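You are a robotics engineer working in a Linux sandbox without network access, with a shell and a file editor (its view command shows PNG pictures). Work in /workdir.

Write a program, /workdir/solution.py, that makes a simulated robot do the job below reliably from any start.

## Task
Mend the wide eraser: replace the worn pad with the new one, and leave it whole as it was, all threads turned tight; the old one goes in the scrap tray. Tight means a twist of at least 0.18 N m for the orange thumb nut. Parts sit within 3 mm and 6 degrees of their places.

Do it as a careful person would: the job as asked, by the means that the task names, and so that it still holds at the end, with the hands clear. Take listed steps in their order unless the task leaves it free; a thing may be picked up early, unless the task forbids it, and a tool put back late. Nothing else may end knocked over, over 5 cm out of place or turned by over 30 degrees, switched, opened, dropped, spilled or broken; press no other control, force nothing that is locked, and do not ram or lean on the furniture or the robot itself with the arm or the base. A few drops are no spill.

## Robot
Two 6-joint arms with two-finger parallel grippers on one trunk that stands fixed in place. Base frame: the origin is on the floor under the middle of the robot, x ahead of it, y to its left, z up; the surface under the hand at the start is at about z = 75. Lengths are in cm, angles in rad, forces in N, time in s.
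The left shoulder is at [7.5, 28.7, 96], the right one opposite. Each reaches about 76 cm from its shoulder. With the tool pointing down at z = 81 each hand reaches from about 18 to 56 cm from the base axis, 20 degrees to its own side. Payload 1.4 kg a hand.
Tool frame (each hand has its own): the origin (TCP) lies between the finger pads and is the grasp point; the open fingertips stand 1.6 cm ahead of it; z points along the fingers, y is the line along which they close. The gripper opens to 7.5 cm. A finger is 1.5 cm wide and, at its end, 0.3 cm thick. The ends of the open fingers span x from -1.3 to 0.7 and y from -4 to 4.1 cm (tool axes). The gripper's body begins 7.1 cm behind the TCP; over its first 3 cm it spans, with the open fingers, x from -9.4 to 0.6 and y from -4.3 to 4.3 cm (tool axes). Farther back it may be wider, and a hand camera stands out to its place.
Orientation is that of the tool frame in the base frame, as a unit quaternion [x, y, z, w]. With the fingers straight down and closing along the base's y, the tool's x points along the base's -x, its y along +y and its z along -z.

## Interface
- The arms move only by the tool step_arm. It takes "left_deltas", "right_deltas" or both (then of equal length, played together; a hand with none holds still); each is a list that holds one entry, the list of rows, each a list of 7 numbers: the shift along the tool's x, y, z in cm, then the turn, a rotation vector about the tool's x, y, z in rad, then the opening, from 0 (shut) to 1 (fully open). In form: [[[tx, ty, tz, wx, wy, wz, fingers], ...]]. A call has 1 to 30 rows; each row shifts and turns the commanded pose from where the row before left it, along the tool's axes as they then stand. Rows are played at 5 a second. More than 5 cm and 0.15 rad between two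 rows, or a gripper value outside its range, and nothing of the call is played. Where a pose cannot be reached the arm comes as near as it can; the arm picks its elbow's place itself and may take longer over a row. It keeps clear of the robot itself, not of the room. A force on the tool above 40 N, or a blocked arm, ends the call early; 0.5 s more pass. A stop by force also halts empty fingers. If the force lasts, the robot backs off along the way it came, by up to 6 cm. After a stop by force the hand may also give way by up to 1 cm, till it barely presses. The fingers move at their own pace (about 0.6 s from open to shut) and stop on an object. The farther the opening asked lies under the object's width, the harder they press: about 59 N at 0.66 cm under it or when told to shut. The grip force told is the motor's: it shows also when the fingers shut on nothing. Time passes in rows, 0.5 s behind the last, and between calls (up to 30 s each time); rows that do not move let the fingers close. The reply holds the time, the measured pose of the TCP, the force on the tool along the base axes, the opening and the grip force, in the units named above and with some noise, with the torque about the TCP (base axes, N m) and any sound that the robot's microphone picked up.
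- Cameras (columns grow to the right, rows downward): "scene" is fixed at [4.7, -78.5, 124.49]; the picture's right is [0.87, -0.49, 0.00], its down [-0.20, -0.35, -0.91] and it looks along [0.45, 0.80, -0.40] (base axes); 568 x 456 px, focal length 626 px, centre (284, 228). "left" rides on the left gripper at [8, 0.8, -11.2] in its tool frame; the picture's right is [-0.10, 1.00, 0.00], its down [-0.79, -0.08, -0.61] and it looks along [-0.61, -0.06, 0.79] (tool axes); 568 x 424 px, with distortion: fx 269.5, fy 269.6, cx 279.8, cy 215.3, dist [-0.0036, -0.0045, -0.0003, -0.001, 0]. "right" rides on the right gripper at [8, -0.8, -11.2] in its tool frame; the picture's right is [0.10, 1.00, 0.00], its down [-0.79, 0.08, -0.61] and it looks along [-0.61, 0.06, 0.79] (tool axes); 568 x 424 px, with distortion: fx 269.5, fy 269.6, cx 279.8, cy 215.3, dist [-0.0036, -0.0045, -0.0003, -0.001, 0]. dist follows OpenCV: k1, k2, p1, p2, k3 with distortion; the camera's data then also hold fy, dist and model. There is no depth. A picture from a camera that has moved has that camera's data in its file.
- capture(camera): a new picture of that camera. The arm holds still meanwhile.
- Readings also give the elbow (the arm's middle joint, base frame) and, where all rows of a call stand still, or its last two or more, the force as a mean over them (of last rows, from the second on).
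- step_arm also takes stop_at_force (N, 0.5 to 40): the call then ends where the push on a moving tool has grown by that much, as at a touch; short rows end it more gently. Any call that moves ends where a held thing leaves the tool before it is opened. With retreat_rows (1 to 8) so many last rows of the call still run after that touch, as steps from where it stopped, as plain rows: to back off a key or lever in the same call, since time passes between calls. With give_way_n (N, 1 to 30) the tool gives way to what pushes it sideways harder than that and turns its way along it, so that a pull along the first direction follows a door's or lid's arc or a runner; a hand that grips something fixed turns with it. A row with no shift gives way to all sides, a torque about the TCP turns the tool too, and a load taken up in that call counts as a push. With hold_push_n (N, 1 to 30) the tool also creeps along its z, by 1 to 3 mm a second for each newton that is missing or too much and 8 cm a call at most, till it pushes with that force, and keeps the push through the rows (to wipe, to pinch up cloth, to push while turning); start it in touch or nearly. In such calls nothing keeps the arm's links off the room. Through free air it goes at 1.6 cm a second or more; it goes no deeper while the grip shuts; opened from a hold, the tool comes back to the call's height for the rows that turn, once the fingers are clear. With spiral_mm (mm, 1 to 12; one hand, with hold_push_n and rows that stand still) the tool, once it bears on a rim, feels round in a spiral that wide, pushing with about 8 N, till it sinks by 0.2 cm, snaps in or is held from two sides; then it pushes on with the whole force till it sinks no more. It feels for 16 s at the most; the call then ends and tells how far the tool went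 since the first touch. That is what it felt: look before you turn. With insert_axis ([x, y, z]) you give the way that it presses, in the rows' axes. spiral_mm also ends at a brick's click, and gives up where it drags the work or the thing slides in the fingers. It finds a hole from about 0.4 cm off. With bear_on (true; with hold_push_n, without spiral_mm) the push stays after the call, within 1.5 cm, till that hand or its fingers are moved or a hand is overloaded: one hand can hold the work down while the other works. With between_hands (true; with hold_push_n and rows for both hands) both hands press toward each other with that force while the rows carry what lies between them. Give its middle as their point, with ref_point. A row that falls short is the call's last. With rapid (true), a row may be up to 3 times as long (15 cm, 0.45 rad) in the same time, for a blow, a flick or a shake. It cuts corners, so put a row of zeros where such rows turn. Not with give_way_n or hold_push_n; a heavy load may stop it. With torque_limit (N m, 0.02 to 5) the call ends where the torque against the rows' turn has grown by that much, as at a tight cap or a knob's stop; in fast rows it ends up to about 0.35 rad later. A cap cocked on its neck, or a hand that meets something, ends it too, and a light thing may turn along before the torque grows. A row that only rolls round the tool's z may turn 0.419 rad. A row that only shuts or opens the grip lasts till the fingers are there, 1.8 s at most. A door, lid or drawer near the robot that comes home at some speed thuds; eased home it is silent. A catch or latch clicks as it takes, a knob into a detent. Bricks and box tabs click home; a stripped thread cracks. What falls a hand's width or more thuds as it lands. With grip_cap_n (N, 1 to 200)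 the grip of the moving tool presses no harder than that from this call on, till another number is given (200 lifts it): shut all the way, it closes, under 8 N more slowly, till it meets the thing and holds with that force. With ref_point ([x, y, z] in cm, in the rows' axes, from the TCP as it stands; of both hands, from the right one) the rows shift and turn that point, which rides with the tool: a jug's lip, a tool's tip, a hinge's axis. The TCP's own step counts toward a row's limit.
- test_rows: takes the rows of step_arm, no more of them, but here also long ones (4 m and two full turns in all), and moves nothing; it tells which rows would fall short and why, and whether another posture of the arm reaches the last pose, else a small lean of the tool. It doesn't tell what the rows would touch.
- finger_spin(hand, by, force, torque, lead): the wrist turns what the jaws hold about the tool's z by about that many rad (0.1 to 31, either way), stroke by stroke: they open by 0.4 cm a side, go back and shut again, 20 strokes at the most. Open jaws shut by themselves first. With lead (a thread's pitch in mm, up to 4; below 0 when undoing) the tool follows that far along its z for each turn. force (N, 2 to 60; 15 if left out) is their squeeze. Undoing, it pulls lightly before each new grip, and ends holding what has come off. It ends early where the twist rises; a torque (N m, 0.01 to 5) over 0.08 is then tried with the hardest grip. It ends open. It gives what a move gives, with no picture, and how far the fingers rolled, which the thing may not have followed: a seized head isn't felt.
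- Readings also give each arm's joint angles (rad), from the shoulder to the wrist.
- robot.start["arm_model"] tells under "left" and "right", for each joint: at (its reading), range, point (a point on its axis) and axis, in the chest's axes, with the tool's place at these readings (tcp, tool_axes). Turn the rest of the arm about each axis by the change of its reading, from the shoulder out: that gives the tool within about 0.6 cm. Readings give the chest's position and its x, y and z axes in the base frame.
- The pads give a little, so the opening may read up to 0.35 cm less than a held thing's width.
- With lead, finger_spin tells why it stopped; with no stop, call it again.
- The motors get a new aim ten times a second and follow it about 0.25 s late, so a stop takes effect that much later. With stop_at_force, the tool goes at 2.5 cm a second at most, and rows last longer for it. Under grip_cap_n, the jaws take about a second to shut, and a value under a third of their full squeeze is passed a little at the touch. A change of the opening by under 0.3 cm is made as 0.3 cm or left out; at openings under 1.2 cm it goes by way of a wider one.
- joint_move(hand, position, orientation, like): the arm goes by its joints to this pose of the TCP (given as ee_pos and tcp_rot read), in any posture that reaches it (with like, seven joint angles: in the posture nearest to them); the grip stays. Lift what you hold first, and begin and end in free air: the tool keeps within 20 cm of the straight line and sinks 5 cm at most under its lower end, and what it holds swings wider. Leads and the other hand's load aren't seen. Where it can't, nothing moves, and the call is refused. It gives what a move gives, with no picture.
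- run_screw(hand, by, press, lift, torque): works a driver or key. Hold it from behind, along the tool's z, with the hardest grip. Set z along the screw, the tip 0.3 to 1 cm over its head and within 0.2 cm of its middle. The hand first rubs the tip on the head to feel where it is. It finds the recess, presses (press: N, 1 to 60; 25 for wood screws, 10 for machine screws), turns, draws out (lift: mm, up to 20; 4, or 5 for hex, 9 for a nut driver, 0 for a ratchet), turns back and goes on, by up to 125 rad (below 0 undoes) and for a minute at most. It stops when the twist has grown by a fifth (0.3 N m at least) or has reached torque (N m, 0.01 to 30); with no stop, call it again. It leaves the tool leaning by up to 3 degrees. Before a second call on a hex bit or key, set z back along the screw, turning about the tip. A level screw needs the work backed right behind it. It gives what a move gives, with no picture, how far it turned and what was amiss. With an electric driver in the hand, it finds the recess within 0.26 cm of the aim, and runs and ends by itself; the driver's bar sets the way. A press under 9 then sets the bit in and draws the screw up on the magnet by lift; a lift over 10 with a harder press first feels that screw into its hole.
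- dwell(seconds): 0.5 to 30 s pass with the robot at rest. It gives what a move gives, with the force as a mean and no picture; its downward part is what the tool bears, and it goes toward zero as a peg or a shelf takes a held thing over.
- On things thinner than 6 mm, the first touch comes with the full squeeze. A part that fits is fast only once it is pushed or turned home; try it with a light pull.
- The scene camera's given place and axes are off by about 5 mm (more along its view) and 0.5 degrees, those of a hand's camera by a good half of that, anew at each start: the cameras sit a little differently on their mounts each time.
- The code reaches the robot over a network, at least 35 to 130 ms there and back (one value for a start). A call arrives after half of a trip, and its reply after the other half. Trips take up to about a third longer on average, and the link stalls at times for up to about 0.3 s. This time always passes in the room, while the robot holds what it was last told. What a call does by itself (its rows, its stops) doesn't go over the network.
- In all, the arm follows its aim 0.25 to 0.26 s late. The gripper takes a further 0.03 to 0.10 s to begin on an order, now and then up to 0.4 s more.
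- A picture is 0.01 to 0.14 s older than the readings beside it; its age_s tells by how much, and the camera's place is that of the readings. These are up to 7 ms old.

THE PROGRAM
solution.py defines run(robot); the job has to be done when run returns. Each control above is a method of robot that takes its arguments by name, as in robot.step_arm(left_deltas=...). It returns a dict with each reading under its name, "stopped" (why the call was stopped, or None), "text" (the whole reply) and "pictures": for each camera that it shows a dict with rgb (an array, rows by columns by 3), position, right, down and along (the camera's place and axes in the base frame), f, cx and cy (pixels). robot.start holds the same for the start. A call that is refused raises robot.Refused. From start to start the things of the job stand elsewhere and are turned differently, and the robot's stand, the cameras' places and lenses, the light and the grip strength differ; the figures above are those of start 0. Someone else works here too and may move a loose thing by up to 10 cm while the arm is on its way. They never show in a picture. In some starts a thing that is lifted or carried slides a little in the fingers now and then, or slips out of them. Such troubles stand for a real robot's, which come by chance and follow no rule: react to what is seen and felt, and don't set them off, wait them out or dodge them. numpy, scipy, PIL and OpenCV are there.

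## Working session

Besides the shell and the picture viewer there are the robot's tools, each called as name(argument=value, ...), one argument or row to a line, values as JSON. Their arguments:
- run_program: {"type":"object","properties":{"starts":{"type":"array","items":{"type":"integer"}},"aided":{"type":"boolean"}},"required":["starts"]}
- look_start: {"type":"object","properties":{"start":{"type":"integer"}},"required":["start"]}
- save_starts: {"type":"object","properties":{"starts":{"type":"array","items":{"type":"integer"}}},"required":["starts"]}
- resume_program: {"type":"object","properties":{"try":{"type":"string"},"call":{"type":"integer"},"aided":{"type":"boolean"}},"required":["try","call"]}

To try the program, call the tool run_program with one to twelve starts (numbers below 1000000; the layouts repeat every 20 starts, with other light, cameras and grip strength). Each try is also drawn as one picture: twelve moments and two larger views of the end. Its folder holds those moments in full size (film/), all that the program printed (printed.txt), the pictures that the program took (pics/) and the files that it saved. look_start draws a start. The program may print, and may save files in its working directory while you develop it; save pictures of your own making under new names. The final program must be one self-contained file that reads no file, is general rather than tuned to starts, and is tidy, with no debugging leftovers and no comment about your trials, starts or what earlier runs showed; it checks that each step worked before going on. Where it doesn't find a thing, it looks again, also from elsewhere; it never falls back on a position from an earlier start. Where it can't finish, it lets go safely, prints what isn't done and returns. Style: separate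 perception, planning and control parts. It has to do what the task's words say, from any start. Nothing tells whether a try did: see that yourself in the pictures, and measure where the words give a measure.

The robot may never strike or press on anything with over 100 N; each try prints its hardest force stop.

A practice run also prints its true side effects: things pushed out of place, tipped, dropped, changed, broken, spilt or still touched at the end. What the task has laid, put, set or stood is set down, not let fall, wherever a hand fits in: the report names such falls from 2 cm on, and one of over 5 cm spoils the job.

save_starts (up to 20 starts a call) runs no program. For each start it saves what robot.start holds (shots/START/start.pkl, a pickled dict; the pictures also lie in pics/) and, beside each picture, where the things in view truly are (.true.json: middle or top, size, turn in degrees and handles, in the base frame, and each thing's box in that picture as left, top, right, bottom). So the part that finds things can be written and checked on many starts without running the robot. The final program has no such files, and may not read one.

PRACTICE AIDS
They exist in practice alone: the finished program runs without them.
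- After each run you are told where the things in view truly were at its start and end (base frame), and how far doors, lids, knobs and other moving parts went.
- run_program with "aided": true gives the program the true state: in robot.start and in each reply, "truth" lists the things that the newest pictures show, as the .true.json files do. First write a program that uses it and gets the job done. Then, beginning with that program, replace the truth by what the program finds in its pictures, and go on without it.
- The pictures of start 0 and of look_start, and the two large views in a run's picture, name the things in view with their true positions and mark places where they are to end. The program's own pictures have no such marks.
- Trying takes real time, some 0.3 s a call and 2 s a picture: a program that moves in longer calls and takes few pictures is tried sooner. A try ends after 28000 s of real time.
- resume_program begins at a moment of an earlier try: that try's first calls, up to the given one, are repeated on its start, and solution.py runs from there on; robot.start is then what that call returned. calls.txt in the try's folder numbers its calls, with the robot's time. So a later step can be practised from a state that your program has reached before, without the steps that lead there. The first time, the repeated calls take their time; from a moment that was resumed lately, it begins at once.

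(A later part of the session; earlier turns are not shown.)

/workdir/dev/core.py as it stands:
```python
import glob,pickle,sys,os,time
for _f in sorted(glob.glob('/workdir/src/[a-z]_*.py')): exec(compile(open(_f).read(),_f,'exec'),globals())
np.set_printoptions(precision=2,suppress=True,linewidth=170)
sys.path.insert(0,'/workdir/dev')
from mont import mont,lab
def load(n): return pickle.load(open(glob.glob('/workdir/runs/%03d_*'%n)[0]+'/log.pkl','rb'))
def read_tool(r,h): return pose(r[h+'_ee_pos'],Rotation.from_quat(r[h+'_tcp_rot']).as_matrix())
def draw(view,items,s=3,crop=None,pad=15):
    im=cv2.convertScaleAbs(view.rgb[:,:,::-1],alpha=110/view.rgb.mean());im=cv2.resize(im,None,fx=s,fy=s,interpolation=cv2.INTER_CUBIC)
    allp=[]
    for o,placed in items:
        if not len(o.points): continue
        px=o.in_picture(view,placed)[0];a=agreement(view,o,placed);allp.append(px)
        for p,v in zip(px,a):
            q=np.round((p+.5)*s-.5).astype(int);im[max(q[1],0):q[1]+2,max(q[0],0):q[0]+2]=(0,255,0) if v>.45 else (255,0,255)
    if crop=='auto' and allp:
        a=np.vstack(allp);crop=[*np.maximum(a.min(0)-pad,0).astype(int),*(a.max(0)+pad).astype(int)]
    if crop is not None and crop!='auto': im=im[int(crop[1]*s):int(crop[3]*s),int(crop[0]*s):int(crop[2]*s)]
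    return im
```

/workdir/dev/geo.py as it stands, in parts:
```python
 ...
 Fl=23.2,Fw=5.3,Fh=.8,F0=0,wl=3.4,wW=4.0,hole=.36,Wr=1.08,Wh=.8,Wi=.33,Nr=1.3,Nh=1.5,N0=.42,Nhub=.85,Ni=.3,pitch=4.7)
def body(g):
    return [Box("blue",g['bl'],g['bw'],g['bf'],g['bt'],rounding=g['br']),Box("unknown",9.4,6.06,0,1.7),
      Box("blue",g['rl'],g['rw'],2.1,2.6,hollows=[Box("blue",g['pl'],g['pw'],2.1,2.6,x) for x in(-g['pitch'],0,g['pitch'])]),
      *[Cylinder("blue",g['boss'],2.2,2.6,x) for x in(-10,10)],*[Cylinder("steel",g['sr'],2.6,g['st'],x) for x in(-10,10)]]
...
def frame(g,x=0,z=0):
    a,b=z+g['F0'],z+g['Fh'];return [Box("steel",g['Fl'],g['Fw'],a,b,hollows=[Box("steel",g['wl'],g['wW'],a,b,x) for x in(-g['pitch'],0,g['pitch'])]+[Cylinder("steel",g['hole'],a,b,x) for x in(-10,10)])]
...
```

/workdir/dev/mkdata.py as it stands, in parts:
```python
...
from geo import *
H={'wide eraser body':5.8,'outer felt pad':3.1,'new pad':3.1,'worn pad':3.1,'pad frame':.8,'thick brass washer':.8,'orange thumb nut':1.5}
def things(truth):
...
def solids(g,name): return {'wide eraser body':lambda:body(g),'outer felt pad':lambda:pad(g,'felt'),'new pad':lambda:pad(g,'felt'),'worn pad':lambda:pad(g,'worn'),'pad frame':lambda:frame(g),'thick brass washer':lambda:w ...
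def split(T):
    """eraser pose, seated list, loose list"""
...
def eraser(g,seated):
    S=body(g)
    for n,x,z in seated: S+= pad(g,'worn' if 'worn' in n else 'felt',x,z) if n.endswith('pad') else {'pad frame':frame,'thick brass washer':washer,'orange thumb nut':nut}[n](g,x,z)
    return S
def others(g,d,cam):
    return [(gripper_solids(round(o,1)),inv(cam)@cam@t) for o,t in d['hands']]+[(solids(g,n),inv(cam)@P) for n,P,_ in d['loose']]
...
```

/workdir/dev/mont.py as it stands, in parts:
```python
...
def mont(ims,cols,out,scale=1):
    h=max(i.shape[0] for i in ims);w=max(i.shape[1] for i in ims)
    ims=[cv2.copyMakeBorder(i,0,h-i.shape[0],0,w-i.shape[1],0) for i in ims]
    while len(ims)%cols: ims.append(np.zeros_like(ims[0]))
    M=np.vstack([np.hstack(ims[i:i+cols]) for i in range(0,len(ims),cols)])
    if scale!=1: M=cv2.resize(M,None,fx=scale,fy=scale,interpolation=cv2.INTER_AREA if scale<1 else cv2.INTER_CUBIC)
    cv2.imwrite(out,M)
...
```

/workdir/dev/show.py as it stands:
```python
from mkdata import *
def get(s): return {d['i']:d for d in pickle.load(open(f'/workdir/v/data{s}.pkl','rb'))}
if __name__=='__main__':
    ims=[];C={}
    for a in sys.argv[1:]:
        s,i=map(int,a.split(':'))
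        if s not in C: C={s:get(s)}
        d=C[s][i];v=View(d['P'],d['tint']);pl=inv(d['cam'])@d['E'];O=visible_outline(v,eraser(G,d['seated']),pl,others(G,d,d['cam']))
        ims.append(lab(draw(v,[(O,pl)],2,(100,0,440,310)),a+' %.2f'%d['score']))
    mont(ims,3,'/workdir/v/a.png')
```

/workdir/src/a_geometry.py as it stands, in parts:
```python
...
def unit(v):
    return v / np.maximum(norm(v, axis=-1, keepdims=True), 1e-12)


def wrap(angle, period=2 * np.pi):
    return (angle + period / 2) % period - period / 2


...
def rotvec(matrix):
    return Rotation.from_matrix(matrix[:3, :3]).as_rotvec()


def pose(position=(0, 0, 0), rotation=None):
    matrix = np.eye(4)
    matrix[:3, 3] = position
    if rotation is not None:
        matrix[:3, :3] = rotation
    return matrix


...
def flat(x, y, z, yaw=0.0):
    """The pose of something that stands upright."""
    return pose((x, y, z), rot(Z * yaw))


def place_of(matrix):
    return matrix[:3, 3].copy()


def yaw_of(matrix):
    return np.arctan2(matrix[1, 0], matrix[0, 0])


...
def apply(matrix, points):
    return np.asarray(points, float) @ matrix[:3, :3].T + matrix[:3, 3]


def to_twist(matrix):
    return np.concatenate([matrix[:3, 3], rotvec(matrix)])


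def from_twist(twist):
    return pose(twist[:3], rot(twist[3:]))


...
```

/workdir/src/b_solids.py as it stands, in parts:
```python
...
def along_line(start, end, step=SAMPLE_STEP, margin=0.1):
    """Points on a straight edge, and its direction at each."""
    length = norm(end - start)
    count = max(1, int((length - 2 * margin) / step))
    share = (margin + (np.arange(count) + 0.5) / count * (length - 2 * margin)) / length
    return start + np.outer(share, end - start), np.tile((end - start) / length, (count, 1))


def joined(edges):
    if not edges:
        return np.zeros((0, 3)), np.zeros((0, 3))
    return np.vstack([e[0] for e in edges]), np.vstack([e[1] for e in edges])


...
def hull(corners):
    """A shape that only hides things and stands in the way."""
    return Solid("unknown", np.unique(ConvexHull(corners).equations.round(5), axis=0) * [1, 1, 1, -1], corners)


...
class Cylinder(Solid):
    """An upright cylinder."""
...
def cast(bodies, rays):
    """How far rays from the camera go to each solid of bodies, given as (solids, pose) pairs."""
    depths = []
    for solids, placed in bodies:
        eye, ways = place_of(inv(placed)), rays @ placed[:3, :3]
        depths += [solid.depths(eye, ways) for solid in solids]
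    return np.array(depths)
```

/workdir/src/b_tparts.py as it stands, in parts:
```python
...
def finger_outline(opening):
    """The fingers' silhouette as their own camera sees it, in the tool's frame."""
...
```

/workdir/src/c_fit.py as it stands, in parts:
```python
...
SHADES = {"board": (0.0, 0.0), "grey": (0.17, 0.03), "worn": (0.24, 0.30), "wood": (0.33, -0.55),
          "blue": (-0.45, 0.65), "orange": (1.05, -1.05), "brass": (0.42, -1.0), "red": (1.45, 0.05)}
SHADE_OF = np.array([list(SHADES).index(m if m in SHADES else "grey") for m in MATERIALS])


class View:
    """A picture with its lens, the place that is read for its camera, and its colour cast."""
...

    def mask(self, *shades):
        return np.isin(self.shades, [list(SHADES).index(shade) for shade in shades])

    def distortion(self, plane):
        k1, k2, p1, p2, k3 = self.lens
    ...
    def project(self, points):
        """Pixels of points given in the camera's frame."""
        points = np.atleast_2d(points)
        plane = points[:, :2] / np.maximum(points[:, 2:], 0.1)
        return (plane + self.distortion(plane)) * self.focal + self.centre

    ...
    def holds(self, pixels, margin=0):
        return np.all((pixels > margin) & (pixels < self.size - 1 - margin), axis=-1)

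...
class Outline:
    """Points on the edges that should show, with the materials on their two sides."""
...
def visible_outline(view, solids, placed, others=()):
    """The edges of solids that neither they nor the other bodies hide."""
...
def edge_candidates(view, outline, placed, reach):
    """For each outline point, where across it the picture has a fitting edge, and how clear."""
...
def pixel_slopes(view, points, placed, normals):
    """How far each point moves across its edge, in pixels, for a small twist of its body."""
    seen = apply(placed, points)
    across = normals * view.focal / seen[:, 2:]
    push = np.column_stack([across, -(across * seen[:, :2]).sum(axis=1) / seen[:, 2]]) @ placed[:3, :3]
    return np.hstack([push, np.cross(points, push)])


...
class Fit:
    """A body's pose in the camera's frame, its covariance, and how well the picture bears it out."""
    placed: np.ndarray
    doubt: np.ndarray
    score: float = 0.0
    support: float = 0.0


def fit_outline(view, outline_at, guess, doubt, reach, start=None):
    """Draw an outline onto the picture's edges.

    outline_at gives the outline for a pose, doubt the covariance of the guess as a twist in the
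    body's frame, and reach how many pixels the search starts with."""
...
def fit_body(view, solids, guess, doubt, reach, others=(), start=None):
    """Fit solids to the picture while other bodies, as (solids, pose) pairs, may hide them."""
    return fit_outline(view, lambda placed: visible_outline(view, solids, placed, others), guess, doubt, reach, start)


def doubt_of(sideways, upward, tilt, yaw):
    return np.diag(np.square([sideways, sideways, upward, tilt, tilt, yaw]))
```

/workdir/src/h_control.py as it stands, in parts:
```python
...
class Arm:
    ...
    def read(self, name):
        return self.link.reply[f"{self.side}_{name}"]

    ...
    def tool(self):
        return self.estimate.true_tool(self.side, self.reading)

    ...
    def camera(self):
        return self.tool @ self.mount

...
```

View /workdir/v/a.png

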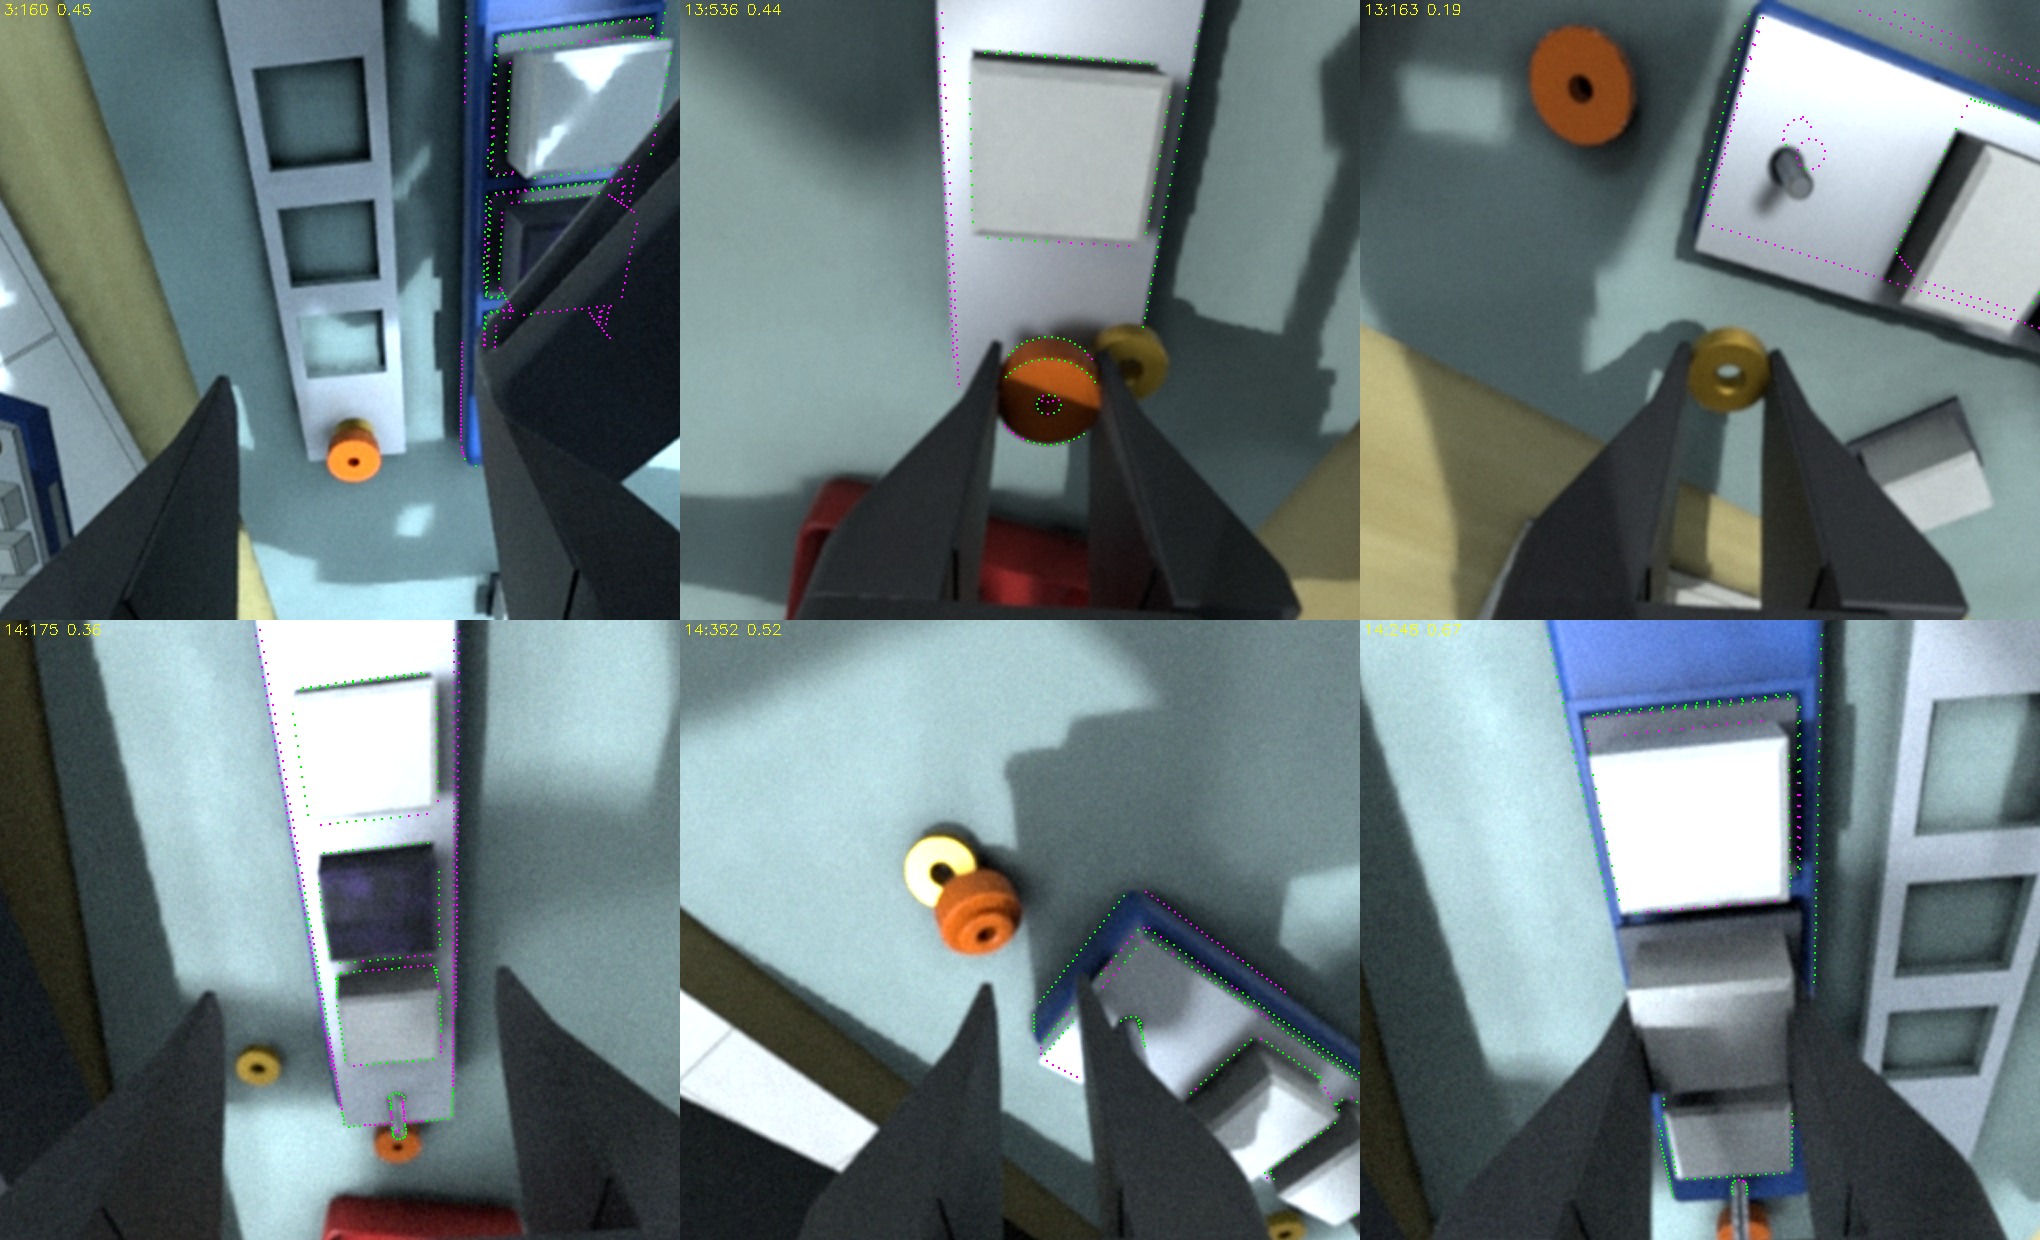

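```bash
cd /workdir/dev && cat > calib.py <<'E'
from show import *
rng=np.random.default_rng(1);items=[]
for s in(1,3,13,14):
    D=[d for d in get(s).values() if d['score']>.5 and d['support']>150];last=None;sel=[]
    for d in D:
        key=inv(d['cam'])@d['E']
        if all(norm(to_twist(inv(k)@key)*[1,1,1,8,8,8])>3 or n!=len(d['seated']) for k,n in sel): sel.append((key,len(d['seated'])));d['use']=1
    D=[d for d in D if d.get('use')][:34]
    for d in D:
        v=View(d['P'],d['tint']);v.rgb=v.blurred=None;cam=d['cam'];O=others(G,d,cam);pl=inv(cam)@d['E']
        items.append(['E',v,(lambda g,se=d['seated']:eraser(g,se)),pl,O,d['guess'],d['doubt']*4+doubt_of(.1,.1,.004,.004)])
        for k,(n,P,tilt) in enumerate(d['loose']):
            if tilt>1 or 'worn' in n or norm(place_of(inv(cam)@P))>26 or P[2,3]>76.1: continue
            oth=O[:2+k]+O[3+k:]+[(eraser(G,d['seated']),pl)];db=doubt_of(.2,.1,.01,.02);f=fit_body(v,solids(G,n),inv(cam)@P,db,6,oth)
            if f.score>.5 and f.support>50: items.append([n,v,(lambda g,n=n:solids(g,n)),f.placed,oth,inv(cam)@P,db])
    del D
import collections;print(collections.Counter(i[0] for i in items))
rel={'b':['E'],'r':['E'],'p':['E'],'s':['E'],'t':['E','new pad'],'f':['E','new pad'],'F':['E','pad frame'],'w':['pad frame'],'h':['pad frame'],'W':['thick brass washer'],'N':['E','orange thumb nut']}
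def score(g,kinds):
    a=b=0
    for n,v,mk,pl,O,_,_ in items:
        if n not in kinds: continue
        o=visible_outline(v,mk(g),pl,O)
        if len(o.points)<5: continue
        off,cl,_=edge_candidates(v,o,pl,3);w=o.trust;a+=((cl*np.exp(-.5*(off/.9)**2)).max(1)-.35)@w
    return a
g=dict(G)
for rnd in range(2):
    for p in sys.argv[1].split(','):
        st=.05 if p not in('bl','Fl','bf','br','st','fh') else .08;xs=np.arange(-2,3)*st;ys=np.array([score({**g,p:g[p]+x},rel[p[0]]) if g[p]+x>=0 else -1e9 for x in xs]);k=ys.argmax()
        dx=xs[k] if k in(0,4) else xs[k]+st*.5*(ys[k-1]-ys[k+1])/(ys[k-1]-2*ys[k]+ys[k+1]);print(p,g[p],(ys-ys.max()).round(0),'->%.3f'%(g[p]+dx),flush=True);g[p]=round(g[p]+dx,3)
    sc=collections.defaultdict(list)
    for it in items:
        f=fit_body(it[1],it[2](g),it[5],it[6],4,it[4],start=it[3]);it[3]=f.placed;sc[it[0]].append(f.score)
    print({k:round(float(np.mean(x)),3) for k,x in sc.items()})
print({k:float(x) for k,x in g.items() if x!=G[k]})
E
time ./py calib.py Fw,Fl,Fh,F0,bw,bl,bf,br,fl,fw,fh,fr,wl,wW,hole,pl,pw,tl,tw,th,sr,st,Wr,Wh,Wi,Nr,Nh,N0,Ni,Nhub | tail -34
```

```text
Still running in the background as job /tmp/bash_jobs.1000/79c2bbecc478 (pid 3303).
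```

```bash
cat /tmp/bash_jobs.1000/79c2bbecc478/stdout; tail -3 /tmp/bash_jobs.1000/79c2bbecc478/stderr; cd /workdir/dev; cat > /tmp/a.py <<'E'
from lg import *
import json,collections
R=[];names=collections.defaultdict(list)
for s in range(20):
    st=pickle.load(open(f'/workdir/shots/{s}/start.pkl','rb'))
    for h in SIDES:
        v=View(st['pictures'][h]);m=inv(read_tool(st,h))@v.camera;A=np.eye(6);A[:3,3:]=-np.cross(np.eye(3),place_of(m)).T
        O=finger_outline(st[h+'_opening']);f=fit_outline(v,lambda _:O,inv(m),A@doubt_of(.3,.3,.004,.004)@A.T,20);R.append([f.score,*place_of(inv(f.placed))-place_of(m),*place_of(m)])
    for f in glob.glob(f'/workdir/shots/{s}/pics/*.true.json'):
        for t in json.load(open(f))['things']:
            if 'centre' in t: names[t['name']].append([*t['centre'][:2],t['foot_top_z'][1]])
R=np.array(R);print(R[::2].mean(0),R[1::2].mean(0),R.std(0),R[:,0].min())
for n,a in names.items(): a=np.array(a);print(n,len(a),a.min(0),a.max(0))
E
./py /tmp/a.py
```

```text
Nhub 0.85 [-94. -86. -70. -32.   0.] ->0.950
{'E': 0.723, 'new pad': 0.638, 'orange thumb nut': 0.868, 'thick brass washer': 0.781, 'pad frame': 0.711}
Fw 5.342 [-2305.  -864.     0.  -163. -1084.] ->5.359
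Fl 23.242 [-688. -265.    0. -136. -510.] ->23.255
Fh 0.794 [-1139.  -335.     0.  -269. -1005.] ->0.797
F0 0.025 [-1.0e+09 -1.0e+09  0.0e+00 -8.0e+01 -3.1e+02] ->0.050
bw 5.979 [ -692.  -175.     0.  -349. -1899.] ->5.971
bl 23.56 [-343.  -83.    0. -238. -605.] ->23.541
bf 0.097 [-1.00e+09 -8.20e+01  0.00e+00 -1.00e+02 -2.87e+02] ->0.093
br 0.287 [-437.  -72.    0. -196. -524.] ->0.269
fl 3.223 [-536. -191.    0. -306. -716.] ->3.217
fw 3.821 [ -256.     0.   -61.  -452. -1043.] ->3.786
fh 3.022 [-1065.  -140.     0.  -977. -1949.] ->2.992
fr 0.0 [-1.00e+09 -1.00e+09  0.00e+00 -1.12e+03 -1.36e+03] ->0.025
wl 3.363 [-172.  -22.    0. -114. -274.] ->3.346
wW 3.953 [-241.  -86.    0.  -78. -240.] ->3.954
hole 0.39 [-14.  -6.   0.  -5. -19.] ->0.392
pl 4.101 [-279.  -87.    0.  -74. -213.] ->4.103
pw 4.958 [-340. -164.  -21.    0. -136.] ->4.990
tl 4.1 [-283. -100.    0.  -54. -214.] ->4.107
tw 4.9 [-603. -379. -194.  -34.    0.] ->5.000
th 0.432 [-189.  -60.    0.  -71. -225.] ->0.430
sr 0.296 [-1146.  -419.     0.  -390. -1345.] ->0.297
st 5.717 [-337. -110.    0.  -59. -288.] ->5.729
Wr 1.078 [-331. -148.    0. -158. -401.] ->1.077
Wh 0.791 [-49.  -9.   0. -21. -65.] ->0.781
Wi 0.376 [ -78.  -35.    0.  -31. -101.] ->0.377
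Nr 1.293 [-2707. -1081.     0. -1117. -3074.] ->1.293
Nh 1.498 [-708. -265.    0. -178. -623.] ->1.503
N0 0.433 [-262. -111.    0.  -32.  -76.] ->0.447
Ni 0.296 [-369. -134.    0. -151. -466.] ->0.294
Nhub 0.95 [-102.  -71.  -37.  -16.    0.] ->1.050
{'E': 0.734, 'new pad': 0.608, 'orange thumb nut': 0.869, 'thick brass washer': 0.785, 'pad frame': 0.713}
{'bl': 23.541, 'bw': 5.971, 'bf': 0.093, 'br': 0.269, 'pl': 4.103, 'pw': 4.99, 'sr': 0.297, 'st': 5.729, 'tl': 4.107, 'tw': 5.0, 'th': 0.43, 'fl': 3.217, 'fw': 3.786, 'fh': 2.992, 'fr': 0.025, 'Fl': 23.255, 'Fw': 5.359, 'Fh': 0.797, 'F0': 0.05, 'wl': 3.346, 'wW': 3.954, 'hole': 0.392, 'Wr': 1.077, 'Wh': 0.781, 'Wi': 0.377, 'Nr': 1.293, 'Nh': 1.503, 'N0': 0.447, 'Nhub': 1.05, 'Ni': 0.294}
real	11m5.917s
user	11m0.308s
sys	0m0.465sTraceback (most recent call last):
  File "/tmp/a.py", line 11, in <module>
    if 'centre' in t: names[t['name']].append([*t['centre'][:2],t['foot_top_z'][1]])
                                                                ~^^^^^^^^^^^^^^
KeyError: 'foot_top_z'
```

```bash
cd /workdir/dev; sed -i "s/if 'centre' in t: names/if 'foot_top_z' in t and 'centre' in t: names/" /tmp/a.py; ./py /tmp/a.py
python3 - <<'E'
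import re
s=open('/workdir/dev/geo.py').read()
s=s.replace("def body(g)","G.update(bl=23.55,bw=5.98,br=.27,pl=4.1,pw=4.96,sr=.3,st=5.73,fl=3.22,fw=3.8,fh=2.98,fr=0,Fl=23.24,Fw=5.35,F0=.03,wl=3.35,wW=3.95,hole=.39,Wi=.37,Nr=1.295,N0=.44,Nhub=1.0,th=.42)\ndef body(g)")
open('/workdir/dev/geo.py','w').write(s)
E
./py mkdata.py 2>&1 | sed 's/np.float64//g' | grep -v '^\[' 
```

```text
[  0.93   0.05   0.09  -0.     7.97   0.69 -11.12] [  0.93  -0.06   0.02   0.15   7.96  -0.87 -11.05] [0.03 0.27 0.19 0.26 0.02 0.78 0.04] 0.8498741169019345
wide eraser body 60 [ 26.  -15.9  81.7] [51.5 20.2 81.7]
outer felt pad 120 [ 24.3 -20.6  81.2] [51.9 23.1 81.2]
new pad 60 [21.4 -7.3 79. ] [61.8 41.1 79. ]
pad frame 60 [ 26.  -15.9  79.3] [51.5 20.2 79.3]
thick brass washer 120 [ 20.1 -25.9  80.1] [53.4 26.5 80.1]
orange thumb nut 120 [ 20.1 -25.9  81.6] [53.4 26.5 81.6]
worn pad 60 [ 26.  -15.9  81.2] [51.5 20.2 81.2]
mending board 60 [ 28.4 -17.1  75.9] [46.7 16.1 75.9]
scrap tray 60 [ 26.5 -41.5  78.9] [50.2  1.  78.9]
eraser leaflet 30 [ 57.9 -26.6 101.5] [ 74.   33.1 101.5]
small whiteboard 6 [62.  41.3 75.7] [68.8 57.7 75.7]
left 0.9617579801212612 [ 0.4  -0.42 -0.03 -0.    0.    0.  ] [-0.09 -0.12]
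right 0.877880815936192 [ 0.1  -0.03 -0.38 -0.    0.    0.  ] [-0.11 -0.11]
1 198 17.100652933120728 [0.4  0.47 0.59 0.65 0.67 0.8 ]
left 0.9313806308143123 [ 0.1  -0.22 -0.44  0.   -0.   -0.  ] [-0.26  0.06]
right 0.9634384500237992 [ 0.09 -0.08 -0.28 -0.   -0.    0.  ] [-0.21  0.04]
3 144 16.548961877822876 [0.42 0.43 0.44 0.62 0.71 0.8 ]
left 0.9476454961082375 [ 0.3   0.07  0.04  0.    0.   -0.  ] [-0.16 -0.04]
right 0.9140358408237631 [ 0.56  0.04 -0.11  0.    0.   -0.  ] [-0.18  0.01]
13 197 20.15803027153015 [0.46 0.49 0.62 0.66 0.72 0.78]
left 0.9550410924185915 [ 0.23 -0.16 -0.25 -0.   -0.    0.  ] [-0.18  0.02]
right 0.9714289503431274 [ 0.24 -0.23 -0.17 -0.    0.    0.  ] [-0.19  0.03]
14 197 22.266626834869385 [0.51 0.52 0.61 0.67 0.75 0.79]
```

```bash
cd /workdir/dev; cat > /tmp/a.py <<'E'
from show import *
import collections
R=collections.defaultdict(list);ims=[]
for s in(1,3,13,14):
    for d in get(s).values():
        cam=d['cam'];tool=cam@inv(d['mount']);O=others(G,d,cam);pl=inv(cam)@d['E'];v=None
        for k,(n,P,tilt) in enumerate(d['loose']):
            H_=inv(tool)@P;op=d['P']['state'][d['h']+'_opening'];fo=d['P']['state'][d['h']+'_gripper_force']
            if norm(H_[:2,3])>1 or H_[2,3]>3.5 or fo<5 or tilt>6 or d['score']<.35: continue
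            v=v or View(d['P'],d['tint']);oth=O[:2+k]+O[3+k:]+[(eraser(G,d['seated']),pl)]
            rng=np.random.default_rng(d['i']);yaw=yaw_of(DOWN@H_[:3,:3]);yaw=np.round(yaw/np.pi)*np.pi if 'pad' in n else 0
            g0=pose([H_[0,3]+rng.normal(0,.15),0,H_[2,3]+rng.normal(0,.12)],DOWN@rot(Z*yaw));db=np.diag(np.square([.2,.05,.12,.008,.03,.01]))
            f=fit_body(v,solids(G,n),inv(d['mount'])@g0,db,6,oth);Hf=d['mount']@f.placed
            e=tool[:3,:3].T@(place_of(cam@f.placed)-place_of(P));R[n].append([*e,f.score,f.support,d['score'],*np.sqrt(np.diag(f.doubt))[:3],Hf[1,3],*np.degrees(rotvec(inv(g0)@Hf))])
            if f.score<.55 and len(ims)<12 and d['i']%3==0 or (norm(e)>.3 and len(ims)<12 and d['score']>.6): ims.append(lab(draw(v,[(visible_outline(v,solids(G,n),f.placed,oth),f.placed),(visible_outline(v,eraser(G,d['seated']),pl,O),pl)],2,(170,60,400,300)),'%d:%d %.2f %.2f %s'%(s,d['i'],f.score,d['score'],e)))
for n,a in R.items():
    a=np.array(a);print(n,len(a));print(' med',np.median(a,0));print(' mad',1.48*np.median(abs(a-np.median(a,0)),0));print(' min',a.min(0));print(' max',a.max(0))
mont(ims,4,'/workdir/v/a.png')
E
./py /tmp/a.py
```

```text
orange thumb nut 40
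 med [-0.05  0.02  0.04  0.83 44.6   0.72  0.06  0.02  0.08  0.   -0.01  0.62  0.  ]
 mad [0.06 0.05 0.07 0.07 0.59 0.05 0.01 0.   0.   0.02 0.05 1.21 0.  ]
 min [-0.26 -0.06 -0.15  0.58 42.6   0.53  0.05  0.02  0.07 -0.02 -0.09 -0.77 -0.  ]
 max [ 0.05  0.13  0.24  0.92 46.    0.83  0.07  0.02  0.1   0.04  0.05  2.03  0.  ]
thick brass washer 30
 med [-0.09 -0.01  0.1   0.83 44.    0.7   0.06  0.02  0.09 -0.    0.01  0.19  0.  ]
 mad [0.06 0.04 0.05 0.04 0.89 0.04 0.   0.   0.   0.02 0.03 0.43 0.  ]
 min [-0.25 -0.11 -0.17  0.69 41.8   0.5   0.05  0.02  0.08 -0.03 -0.04 -1.2  -0.  ]
 max [ 0.03  0.09  0.24  0.87 52.2   0.82  0.07  0.02  0.09  0.03  0.05  1.5   0.  ]
pad frame 28
 med [ -0.01   0.02  -0.03   0.74 211.7    0.51   0.02   0.01   0.03  -0.01   0.01   0.04   0.05]
 mad [ 0.04  0.05  0.04  0.13 33.    0.14  0.    0.    0.    0.01  0.05  0.33  0.14]
 min [-0.1  -0.11 -0.1   0.45 73.6   0.39  0.01  0.01  0.03 -0.02 -0.11 -0.48 -0.1 ]
 max [  0.13   0.14   0.05   0.96 256.     0.8    0.2    0.02   0.06   0.04   0.18   0.54   0.32]
new pad 14
 med [-0.06 -0.01  0.02  0.61 46.9   0.61  0.04  0.02  0.06  0.    0.01 -0.21  0.06]
 mad [ 0.12  0.04  0.08  0.05 15.24  0.07  0.01  0.    0.01  0.01  0.05  0.5   0.1 ]
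 min [-0.26 -0.06 -0.1   0.44 34.8   0.5   0.03  0.02  0.05 -0.02 -0.12 -1.43 -0.09]
 max [ 0.21  0.06  0.23  0.78 61.    0.72  0.06  0.02  0.08  0.06  0.1   0.62  0.22]
worn pad 4
 med [ 0.03  0.02 -0.05  0.49 58.2   0.75  0.04  0.03  0.07  0.01 -0.03 -0.44 -0.02]
 mad [0.24 0.04 0.15 0.25 0.74 0.02 0.01 0.01 0.01 0.01 0.09 1.42 0.17]
 min [-0.24 -0.08 -0.16  0.31 57.2   0.65  0.03  0.02  0.06  0.   -0.11 -1.42 -0.31]
 max [ 0.21  0.04  0.18  0.67 58.8   0.77  0.05  0.03  0.07  0.06  0.07  0.57  0.13]
```

View /workdir/v/a.png

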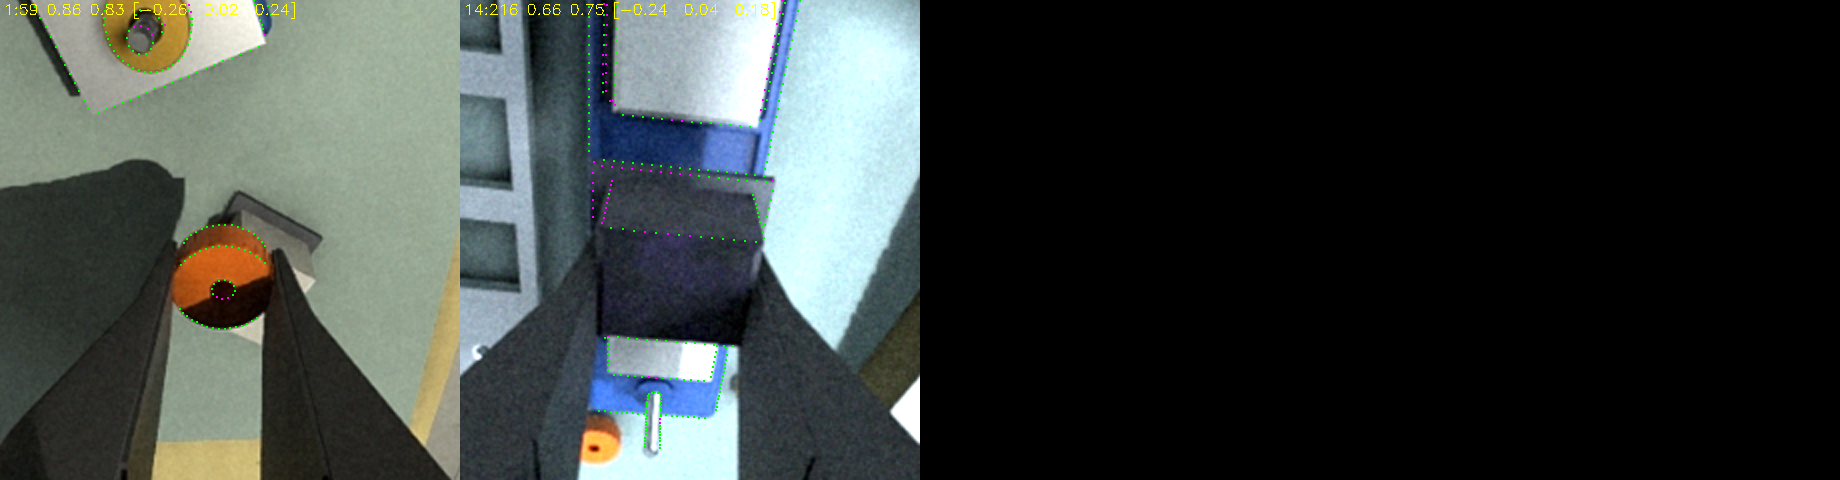

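```bash
cd /workdir && cat > src/b_tparts.py <<'E'


# ======================================================================================
# Perception: the things of the job, each with its origin in the middle of its underside
# ======================================================================================

BOARD_Z = 75.9
STUD_X, STUD_TOP, PAD_PITCH = 10.0, 5.8, 4.7
PAD_SEAT, FRAME_SEAT, WASHER_SEAT, NUT_SEAT, NUT_FREE = 2.2, 2.6, 3.4, 4.2, 4.8
THREAD_PITCH = 0.1
TRAY_FLOOR = 0.4
FULL_OPENING = 7.5
POCKETS = (-PAD_PITCH, 0.0, PAD_PITCH)
STUDS = (-STUD_X, STUD_X)


def body_solids():
    pockets = [Box("blue", 4.1, 4.96, PAD_SEAT - 0.1, FRAME_SEAT, x) for x in POCKETS]
    label = Box("unknown", 9.4, 6.06, 0.0, 1.7)
    return [Box("blue", 23.55, 5.98, 0.1, PAD_SEAT, rounding=0.27), label,
            Box("blue", 14.1, 5.5, PAD_SEAT - 0.1, FRAME_SEAT, hollows=pockets),
            *[Cylinder("blue", 0.9, PAD_SEAT, FRAME_SEAT, x) for x in STUDS],
            *[Cylinder("steel", 0.3, FRAME_SEAT, STUD_TOP - 0.07, x) for x in STUDS]]


def pad_solids(felt, x=0.0, z=0.0):
    return [Box("plate", 4.0, 4.8, z, z + 0.42, x), Box(felt, 3.22, 3.8, z + 0.4, z + 2.98, x)]


def frame_solids(x=0.0, z=0.0):
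    windows = [Box("steel", 3.35, 3.95, z, z + 0.8, x + along) for along in POCKETS]
    holes = [Cylinder("steel", 0.39, z, z + 0.8, x + along) for along in STUDS]
    return [Box("steel", 23.24, 5.35, z, z + 0.8, x, hollows=windows + holes)]


def washer_solids(x=0.0, z=0.0):
    return [Cylinder("brass", 1.073, z, z + 0.79, x, [Cylinder("brass", 0.37, z, z + 0.79, x)])]


def nut_solids(x=0.0, z=0.0):
    return [Cylinder("orange", radius, z + foot, z + top, x, [Cylinder("orange", 0.3, z + foot, z + top, x)])
            for radius, foot, top in ((1.293, 0.44, 1.5), (0.95, 0.0, 0.44))]


def tray_solids():
    return [Box("red", 15.0, 13.0, 0.0, 3.0, hollows=[Box("red", 14.0, 12.0, TRAY_FLOOR, 3.0)])]


@dataclass(frozen=True)
class Kind:
    """What a thing looks like and how it is gripped."""
    name: str
    build: object
    size: tuple
    shades: tuple
    symmetry: float
    across: float = 0.0
    tip_height: float = 0.0
    squeeze: float = 0.0

    @functools.lru_cache(maxsize=None)
    def solids(self, *shifted):
        return self.build(*shifted)

    @property
    def round(self):
        return self.symmetry < 1


BODY = Kind("eraser", body_solids, (23.6, 6.0, 2.6), ("blue", "orange", "worn"), np.pi)
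TRAY = Kind("scrap tray", tray_solids, (15.0, 13.0, 3.0), ("red",), np.pi)
NEW_PAD = Kind("new pad", functools.partial(pad_solids, "felt"), (4.0, 4.8, 3.1), ("grey",), np.pi, 3.85, 1.1, 15.0)
WORN_PAD = Kind("worn pad", functools.partial(pad_solids, "worn"), (4.0, 4.8, 3.1), ("worn", "grey"), np.pi, 3.85, 1.1, 15.0)
FRAME = Kind("frame", frame_solids, (23.2, 5.3, 0.8), ("grey",), np.pi, 5.3, 0.1, 200.0)
WASHER = Kind("washer", washer_solids, (2.2, 2.2, 0.8), ("brass", "wood"), np.pi / 12, 2.2, 0.1, 20.0)
NUT = Kind("nut", nut_solids, (2.6, 2.6, 1.5), ("orange",), np.pi / 12, 2.6, 0.4, 25.0)

FINGER_EDGE = np.array([(0.72, 2.29, -5.05), (0.67, 1.51, -3.05), (0.64, 0.69, -0.95), (0.64, 0.49, 0.35),
                        (0.64, 0.26, 1.53), (0.64, 0.0, 1.53), (-0.45, 0.0, 1.53), (-1.56, 0.0, 0.35),
                        (-2.80, 0.0, -1.55), (-3.88, 0.0, -3.25)])


def finger_outline(opening):
    """The fingers' silhouette as their own camera sees it, in the tool's frame."""
    edges = []
    for side in (1, -1):
        corners = (FINGER_EDGE + Y * opening / 2) * [1, side, 1]
        edges += [along_line(a, b, min(0.25, norm(b - a) / 3), 0.03) for a, b in zip(corners, corners[1:])]
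    points, tangents = joined(edges)
    return Outline(points, tangents, np.full((len(points), 2), MATERIALS.index("finger")))


@functools.lru_cache(maxsize=None)
def gripper_solids(opening):
    """What a gripper hides, with a little to spare, in the tool's frame."""
    tip = [(0.75, -0.05, 1.7), (0.75, 0.38, 1.7), (-0.6, -0.05, 1.7), (-0.6, 0.38, 1.7), (-1.7, -0.05, 0.35),
           (0.75, -0.05, -1.0), (0.75, 0.8, -1.0), (-2.6, -0.05, -1.0)]
    wing = [(0.75, -0.05, -0.9), (0.75, 0.8, -0.9), (-2.5, -0.05, -0.9), (0.9, 2.5, -5.2), (1.0, 2.5, -6.4),
            (1.0, -0.05, -6.4), (-6.2, -0.05, -6.4)]
    fingers = [hull((np.array(corners) + Y * opening / 2) * [1, side, 1]) for corners in (tip, wing) for side in (1, -1)]
    return [*fingers, Box("unknown", 10.6, 9.0, -24.0, -5.7, x=-4.3)]
E
cat > src/d_search.py <<'E'


# ======================================================================================
# Perception: searching a picture for a thing
# ======================================================================================

CELL = 0.5
GRID_X, GRID_Y = np.arange(8.0, 72.0, CELL), np.arange(-62.0, 62.0, CELL)
GRID = np.stack([*np.meshgrid(GRID_X, GRID_Y), np.full((len(GRID_Y), len(GRID_X)), BOARD_Z)], axis=-1)


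def seen_from_above(view, camera, height, others=()):
    """A map of the shades that show on a level over the board; -1 where it is hidden."""
    seen = apply(inv(camera), GRID.reshape(-1, 3) + Z * height)
    pixels = view.project(seen)
    shown = np.flatnonzero(view.holds(pixels, 1) & (seen[:, 2] > 2))
    if others:
        shown = shown[cast(others, unit(seen[shown])).min(axis=0) > norm(seen[shown], axis=1) + 0.2]
    shades = np.full(len(seen), -1)
    shades[shown] = view.shades[tuple(np.round(pixels[shown, ::-1]).astype(int).T)]
    return shades.reshape(GRID.shape[:2])


def is_shade(shades, *names):
    return np.isin(shades, [list(SHADES).index(name) for name in names])


def footprint(length, width, yaw, rounded):
    """A map of the cells that a thing covers, and of those just round it."""
    count = int(np.hypot(length + 4, width + 4) / 2 / CELL)
    cells = np.mgrid[-count:count + 1, -count:count + 1][::-1].transpose(1, 2, 0) * CELL @ rot(Z * yaw)[:2, :2]
    outside = norm(cells, axis=2) - length / 2 if rounded else (np.abs(cells) - [length / 2, width / 2]).max(axis=2)
    inner, ring = np.clip(0.5 - outside / CELL, 0, 1), (outside > 0.4) & (outside < 1.8)
    return np.float32(inner / inner.sum()), np.float32(ring / ring.sum())


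def likely_places(view, camera, kind, others=(), count=3):
    """Upright poses on the board at which the picture's colours suggest a thing, the best first."""
    length, width, height = kind.size
    levels = np.array([seen_from_above(view, camera, share * height, others) for share in (0.15, 0.8)])
    bare, own = is_shade(levels, "board").any(axis=0), is_shade(levels, *kind.shades).any(axis=0)
    filled = 0.3 * is_shade(levels, "grey").all(axis=0) if kind is BODY else 0.0
    inside = np.float32(np.where(bare, -1.0, np.where(own, 1.0, filled)))
    around = np.float32(np.where(bare, 1.0, np.where(own, -1.0, 0.0)))
    yaws = [0.0] if kind.round else np.linspace(0, np.pi, 6 if length < 10 else 24, endpoint=False)
    scores = []
    for yaw in yaws:
        inner, ring = footprint(length, width, yaw, kind.round)
        cover = cv2.filter2D(np.float32(own & ~bare), -1, inner)
        scores.append(cv2.filter2D(inside, -1, inner) + 0.5 * cv2.filter2D(around, -1, ring) - (cover < 0.05))
    scores, places = np.array(scores), []
    while len(places) < count and scores.max() > 0.35:
        turned, row, column = np.unravel_index(scores.argmax(), scores.shape)
        places.append(flat(*GRID[row, column], yaws[turned]))
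        scores[:, norm(GRID - GRID[row, column], axis=2) < 0.6 * width] = 0
    return places


def best_fit(view, solids, guess, doubt, others, enough=0.62, tries=8, start=None):
    """Fit solids from the guess, and while that is poor, from other poses that its doubt allows."""
    middle = guess if start is None else start
    corners = np.vstack([solid.corners for solid in solids])[::5]
    slopes = np.vstack([pixel_slopes(view, corners, middle, np.tile(way, (len(corners), 1))) for way in np.eye(2)])
    scatter = np.sqrt(np.median(((slopes @ doubt) * slopes).sum(axis=1)))
    reach = float(np.clip(3 * scatter, 4, 16))
    best = fit_body(view, solids, guess, doubt, reach, others, middle)
    jolts = np.random.default_rng(0).multivariate_normal(np.zeros(6), doubt * min(1.5, (9 / scatter) ** 2), tries)
    for jolt in jolts:
        if best.score > enough or not best.support:
            break
        fit = fit_body(view, solids, guess, doubt, max(reach / 2, 4), others, middle @ from_twist(jolt))
        if fit.merit > best.merit:
            best = fit
    return best
E
python3 - <<'E'
s=open('/workdir/src/c_fit.py').read()
s=s.replace('''    support: float = 0.0

''','''    support: float = 0.0

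    @property
    def merit(self):
        return (self.score - 0.25) * self.support ** 0.3

''').replace('''    def mask(self, *shades):
        return np.isin(self.shades, [list(SHADES).index(shade) for shade in shades])

''','').replace('''SHADE_OF = np.array([list(SHADES).index(m if m in SHADES else "grey") for m in MATERIALS])
''','')
open('/workdir/src/c_fit.py','w').write(s)
E
cd dev; cat > /tmp/a.py <<'E'
from lg import *
import json
full=BODY.solids()+FRAME.solids(0,2.6)+WORN_PAD.solids(0,2.2)+[s for x in(-1,1) for s in NEW_PAD.solids(4.7*x,2.2)+WASHER.solids(10*x,3.4)+NUT.solids(10*x,4.2)]
t0=time.time()
for s in range(20):
    st=pickle.load(open(f'/workdir/shots/{s}/start.pkl','rb'));T={}
    for f in glob.glob(f'/workdir/shots/{s}/pics/*.true.json'):
        for t in json.load(open(f))['things']:
            if 'centre' in t: T[t['name']]=t
    line='%2d'%s
    for cam in('scene','left','right'):
        v=View(st['pictures'][cam]);oth=[(gripper_solids(7.5),inv(v.camera)@read_tool(st,h)) for h in SIDES];line+=' | '
        for kind,name,S in((BODY,'wide eraser body',full),(TRAY,'scrap tray',TRAY.solids()),(NEW_PAD,'new pad',NEW_PAD.solids())):
            fs=[best_fit(v,S,inv(v.camera)@p,doubt_of(1.2,.6 if cam=='scene' else 1.2,.015 if cam=='scene' else .06,.12),oth,tries=4) for p in likely_places(v,v.camera,kind,oth)]
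            if not fs: line+='      -        ';continue
            f=max(fs,key=lambda f:f.merit);P=v.camera@f.placed;line+='%.2f %4.1f %3.0f  '%(f.score,norm(P[:2,3]-T[name]['centre'][:2]),np.degrees(wrap(yaw_of(P)-np.radians(T[name]['yaw']),np.pi)))
    print(line)
print(time.time()-t0)
E
./py /tmp/a.py
```

```text
 0 | 0.73  2.1   0  0.58  2.1  -1  0.33  6.8 -72   |       -        0.62  2.3  -2  0.87  2.1  -1   | 0.18 47.3 -15  0.62  0.8   1  0.31 13.5 -32  
 1 | 0.18 54.0 -84  0.50  2.1  87  0.57 34.7  41   | 0.78  1.3  -1  0.52  1.3  86  0.77  0.9  -1   | 0.81  1.4  -1  0.67  1.3  -2  0.42 23.8 -35  
 2 | 0.74  1.4  -0  0.51  4.5  87  0.43 16.9  55   |       -        0.66  3.6  87  0.42 37.3 -76   |       -        0.66  1.2  -0  0.34 18.4 -33  
 3 | 0.31 12.3  17  0.65  0.1   1  0.40 23.4  -4   | 0.85  1.0  -0  0.56  0.4  -0  0.38 14.9  -9   | 0.85  1.4   0  0.68  1.6  -0  0.52 30.3  85  
 4 |       -        0.31  3.1 -87  0.43 15.0 -23   |       -              -        0.35 13.0  16   | 0.82  0.3   1  0.67  0.9   0  0.38 11.1   6  
 5 | 0.66 10.6  -2  0.61 12.9  88  0.25 28.6 -66   | 0.32 27.0 -78        -        0.24 58.0  74   | 0.81  0.7   1  0.63  1.1   0  0.37 17.3  78  
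 6 | 0.73  2.4  -2  0.58  1.2   3  0.52 29.0 -86   | 0.83  0.4   0  0.55  0.8   0  0.45 30.6   3   | 0.33 62.3  17  0.67  0.9  -0  0.47 33.7   3  
 7 | 0.17 47.6  81  0.69  2.2   2  0.21 91.8   4   | 0.75  1.0   2  0.58  2.0   4  0.39 36.4 -61   | 0.21 58.1  -2  0.66  0.8  -2  0.36 14.7  69  
 8 | 0.83  0.9   0  0.67  5.0   3  0.49 41.8  -8   |       -        0.58  9.5 -88  0.38 32.0  77   |       -        0.62  0.9  -3  0.35 27.4 -26  
 9 | 0.79  2.0  -1  0.62  2.4  -0  0.44 38.6 -38   |       -        0.52  2.8  86  0.33 23.0  55   | 0.84  0.4   2  0.63  0.9   1  0.40  2.1  69  
10 | 0.73  4.1   2  0.62  3.1  -0  0.45 34.0  40   | 0.84  1.8   1  0.51  3.6   2  0.38 33.7 -40   | 0.77  0.8  -3  0.60  1.4  -3  0.39 23.4 -77  
11 | 0.73  2.3  -1  0.69  1.8   3  0.36 22.7  51   |       -        0.54  2.6  81  0.43 32.9 -88   |       -        0.60  0.4   5  0.43 10.8  48  
12 |       -        0.64  2.5   1  0.62  3.1  87   | 0.81  1.2   1        -        0.41 26.1 -67   |       -        0.63  1.3   0  0.57  2.9  89  
13 | 0.20 25.4  39  0.54  3.1  13  0.55  2.2  -2   | 0.79  2.1   3  0.63  1.0   4  0.37 10.2 -61   | 0.14 49.9 -34  0.58  0.4  -2  0.32 14.6 -62  
14 | 0.79  0.8  -1  0.50  7.6 -89  0.45 33.8  72   | 0.86  1.8  -5  0.62  3.1  -5  0.43 13.6 -29   | 0.86  1.7  -1  0.68  1.3  -1  0.47 15.8 -23  
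15 | 0.24 31.8 -50  0.56  0.6  -1  0.35 58.6  88   | 0.33 69.7 -53  0.52  0.6   1  0.50 15.8  53   | 0.85  0.6   0  0.67  1.3  -0  0.42 14.8 -38  
16 | 0.22 27.1 -66  0.62  1.6   0  0.21 14.2 -69   | 0.73  2.3  -3  0.69  2.5  -2  0.42 25.5  77   | 0.29 51.9 -42  0.65  0.7  -2  0.43  1.8 -79  
17 | 0.73  0.8   1  0.73  3.9   1  0.43 19.1 -83   | 0.80  1.1  -3  0.60  2.4  -3  0.90  1.2  -2   | 0.70  3.0   0  0.66  4.2  87  0.71  3.5   1  
18 | 0.71  0.9  -1  0.60  0.7  -1  0.45 18.1  66   | 0.75  2.0  -3  0.50  2.4  -2  0.51 16.1  62   | 0.70  1.6   2  0.54  1.9 -88  0.40 14.9  70  
19 | 0.80  0.7  -1  0.60  2.0   3  0.40 21.6 -39   | 0.88  1.6  -2  0.62  2.7  -1  0.50 32.9  53   |       -        0.65  1.9  -2  0.32 30.8 -12  
87.110999584198
```

```bash
cd /workdir/dev; cat >> lg.py <<'E'
PAL=np.array([(90,130,60),(170,170,170),(200,60,160),(80,170,190),(255,80,0),(0,120,255),(0,230,230),(0,0,220),(0,0,0)],np.uint8)
E
cat > /tmp/a.py <<'E'
from lg import *
ims=[]
for s,cam in((4,'right'),(14,'right'),(14,'scene'),(8,'scene'),(12,'scene'),(5,'scene'),(2,'right'),(8,'right')):
    st=pickle.load(open(f'/workdir/shots/{s}/start.pkl','rb'));v=View(st['pictures'][cam]);oth=[(gripper_solids(7.5),inv(v.camera)@read_tool(st,h)) for h in SIDES]
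    im=PAL[v.shades].copy()
    for k,p in enumerate(likely_places(v,v.camera,NEW_PAD,oth)): cv2.putText(im,str(k),tuple(v.project(place_of(inv(v.camera)@p))[0].astype(int).tolist()),0,.6,(255,255,255),2)
    ims.append(lab(im,'%d %s %s'%(s,cam,v.board_tint)))
mont(ims,4,'/workdir/v/a.png',.8)
E
./py /tmp/a.py
```

```text
(no output)
```

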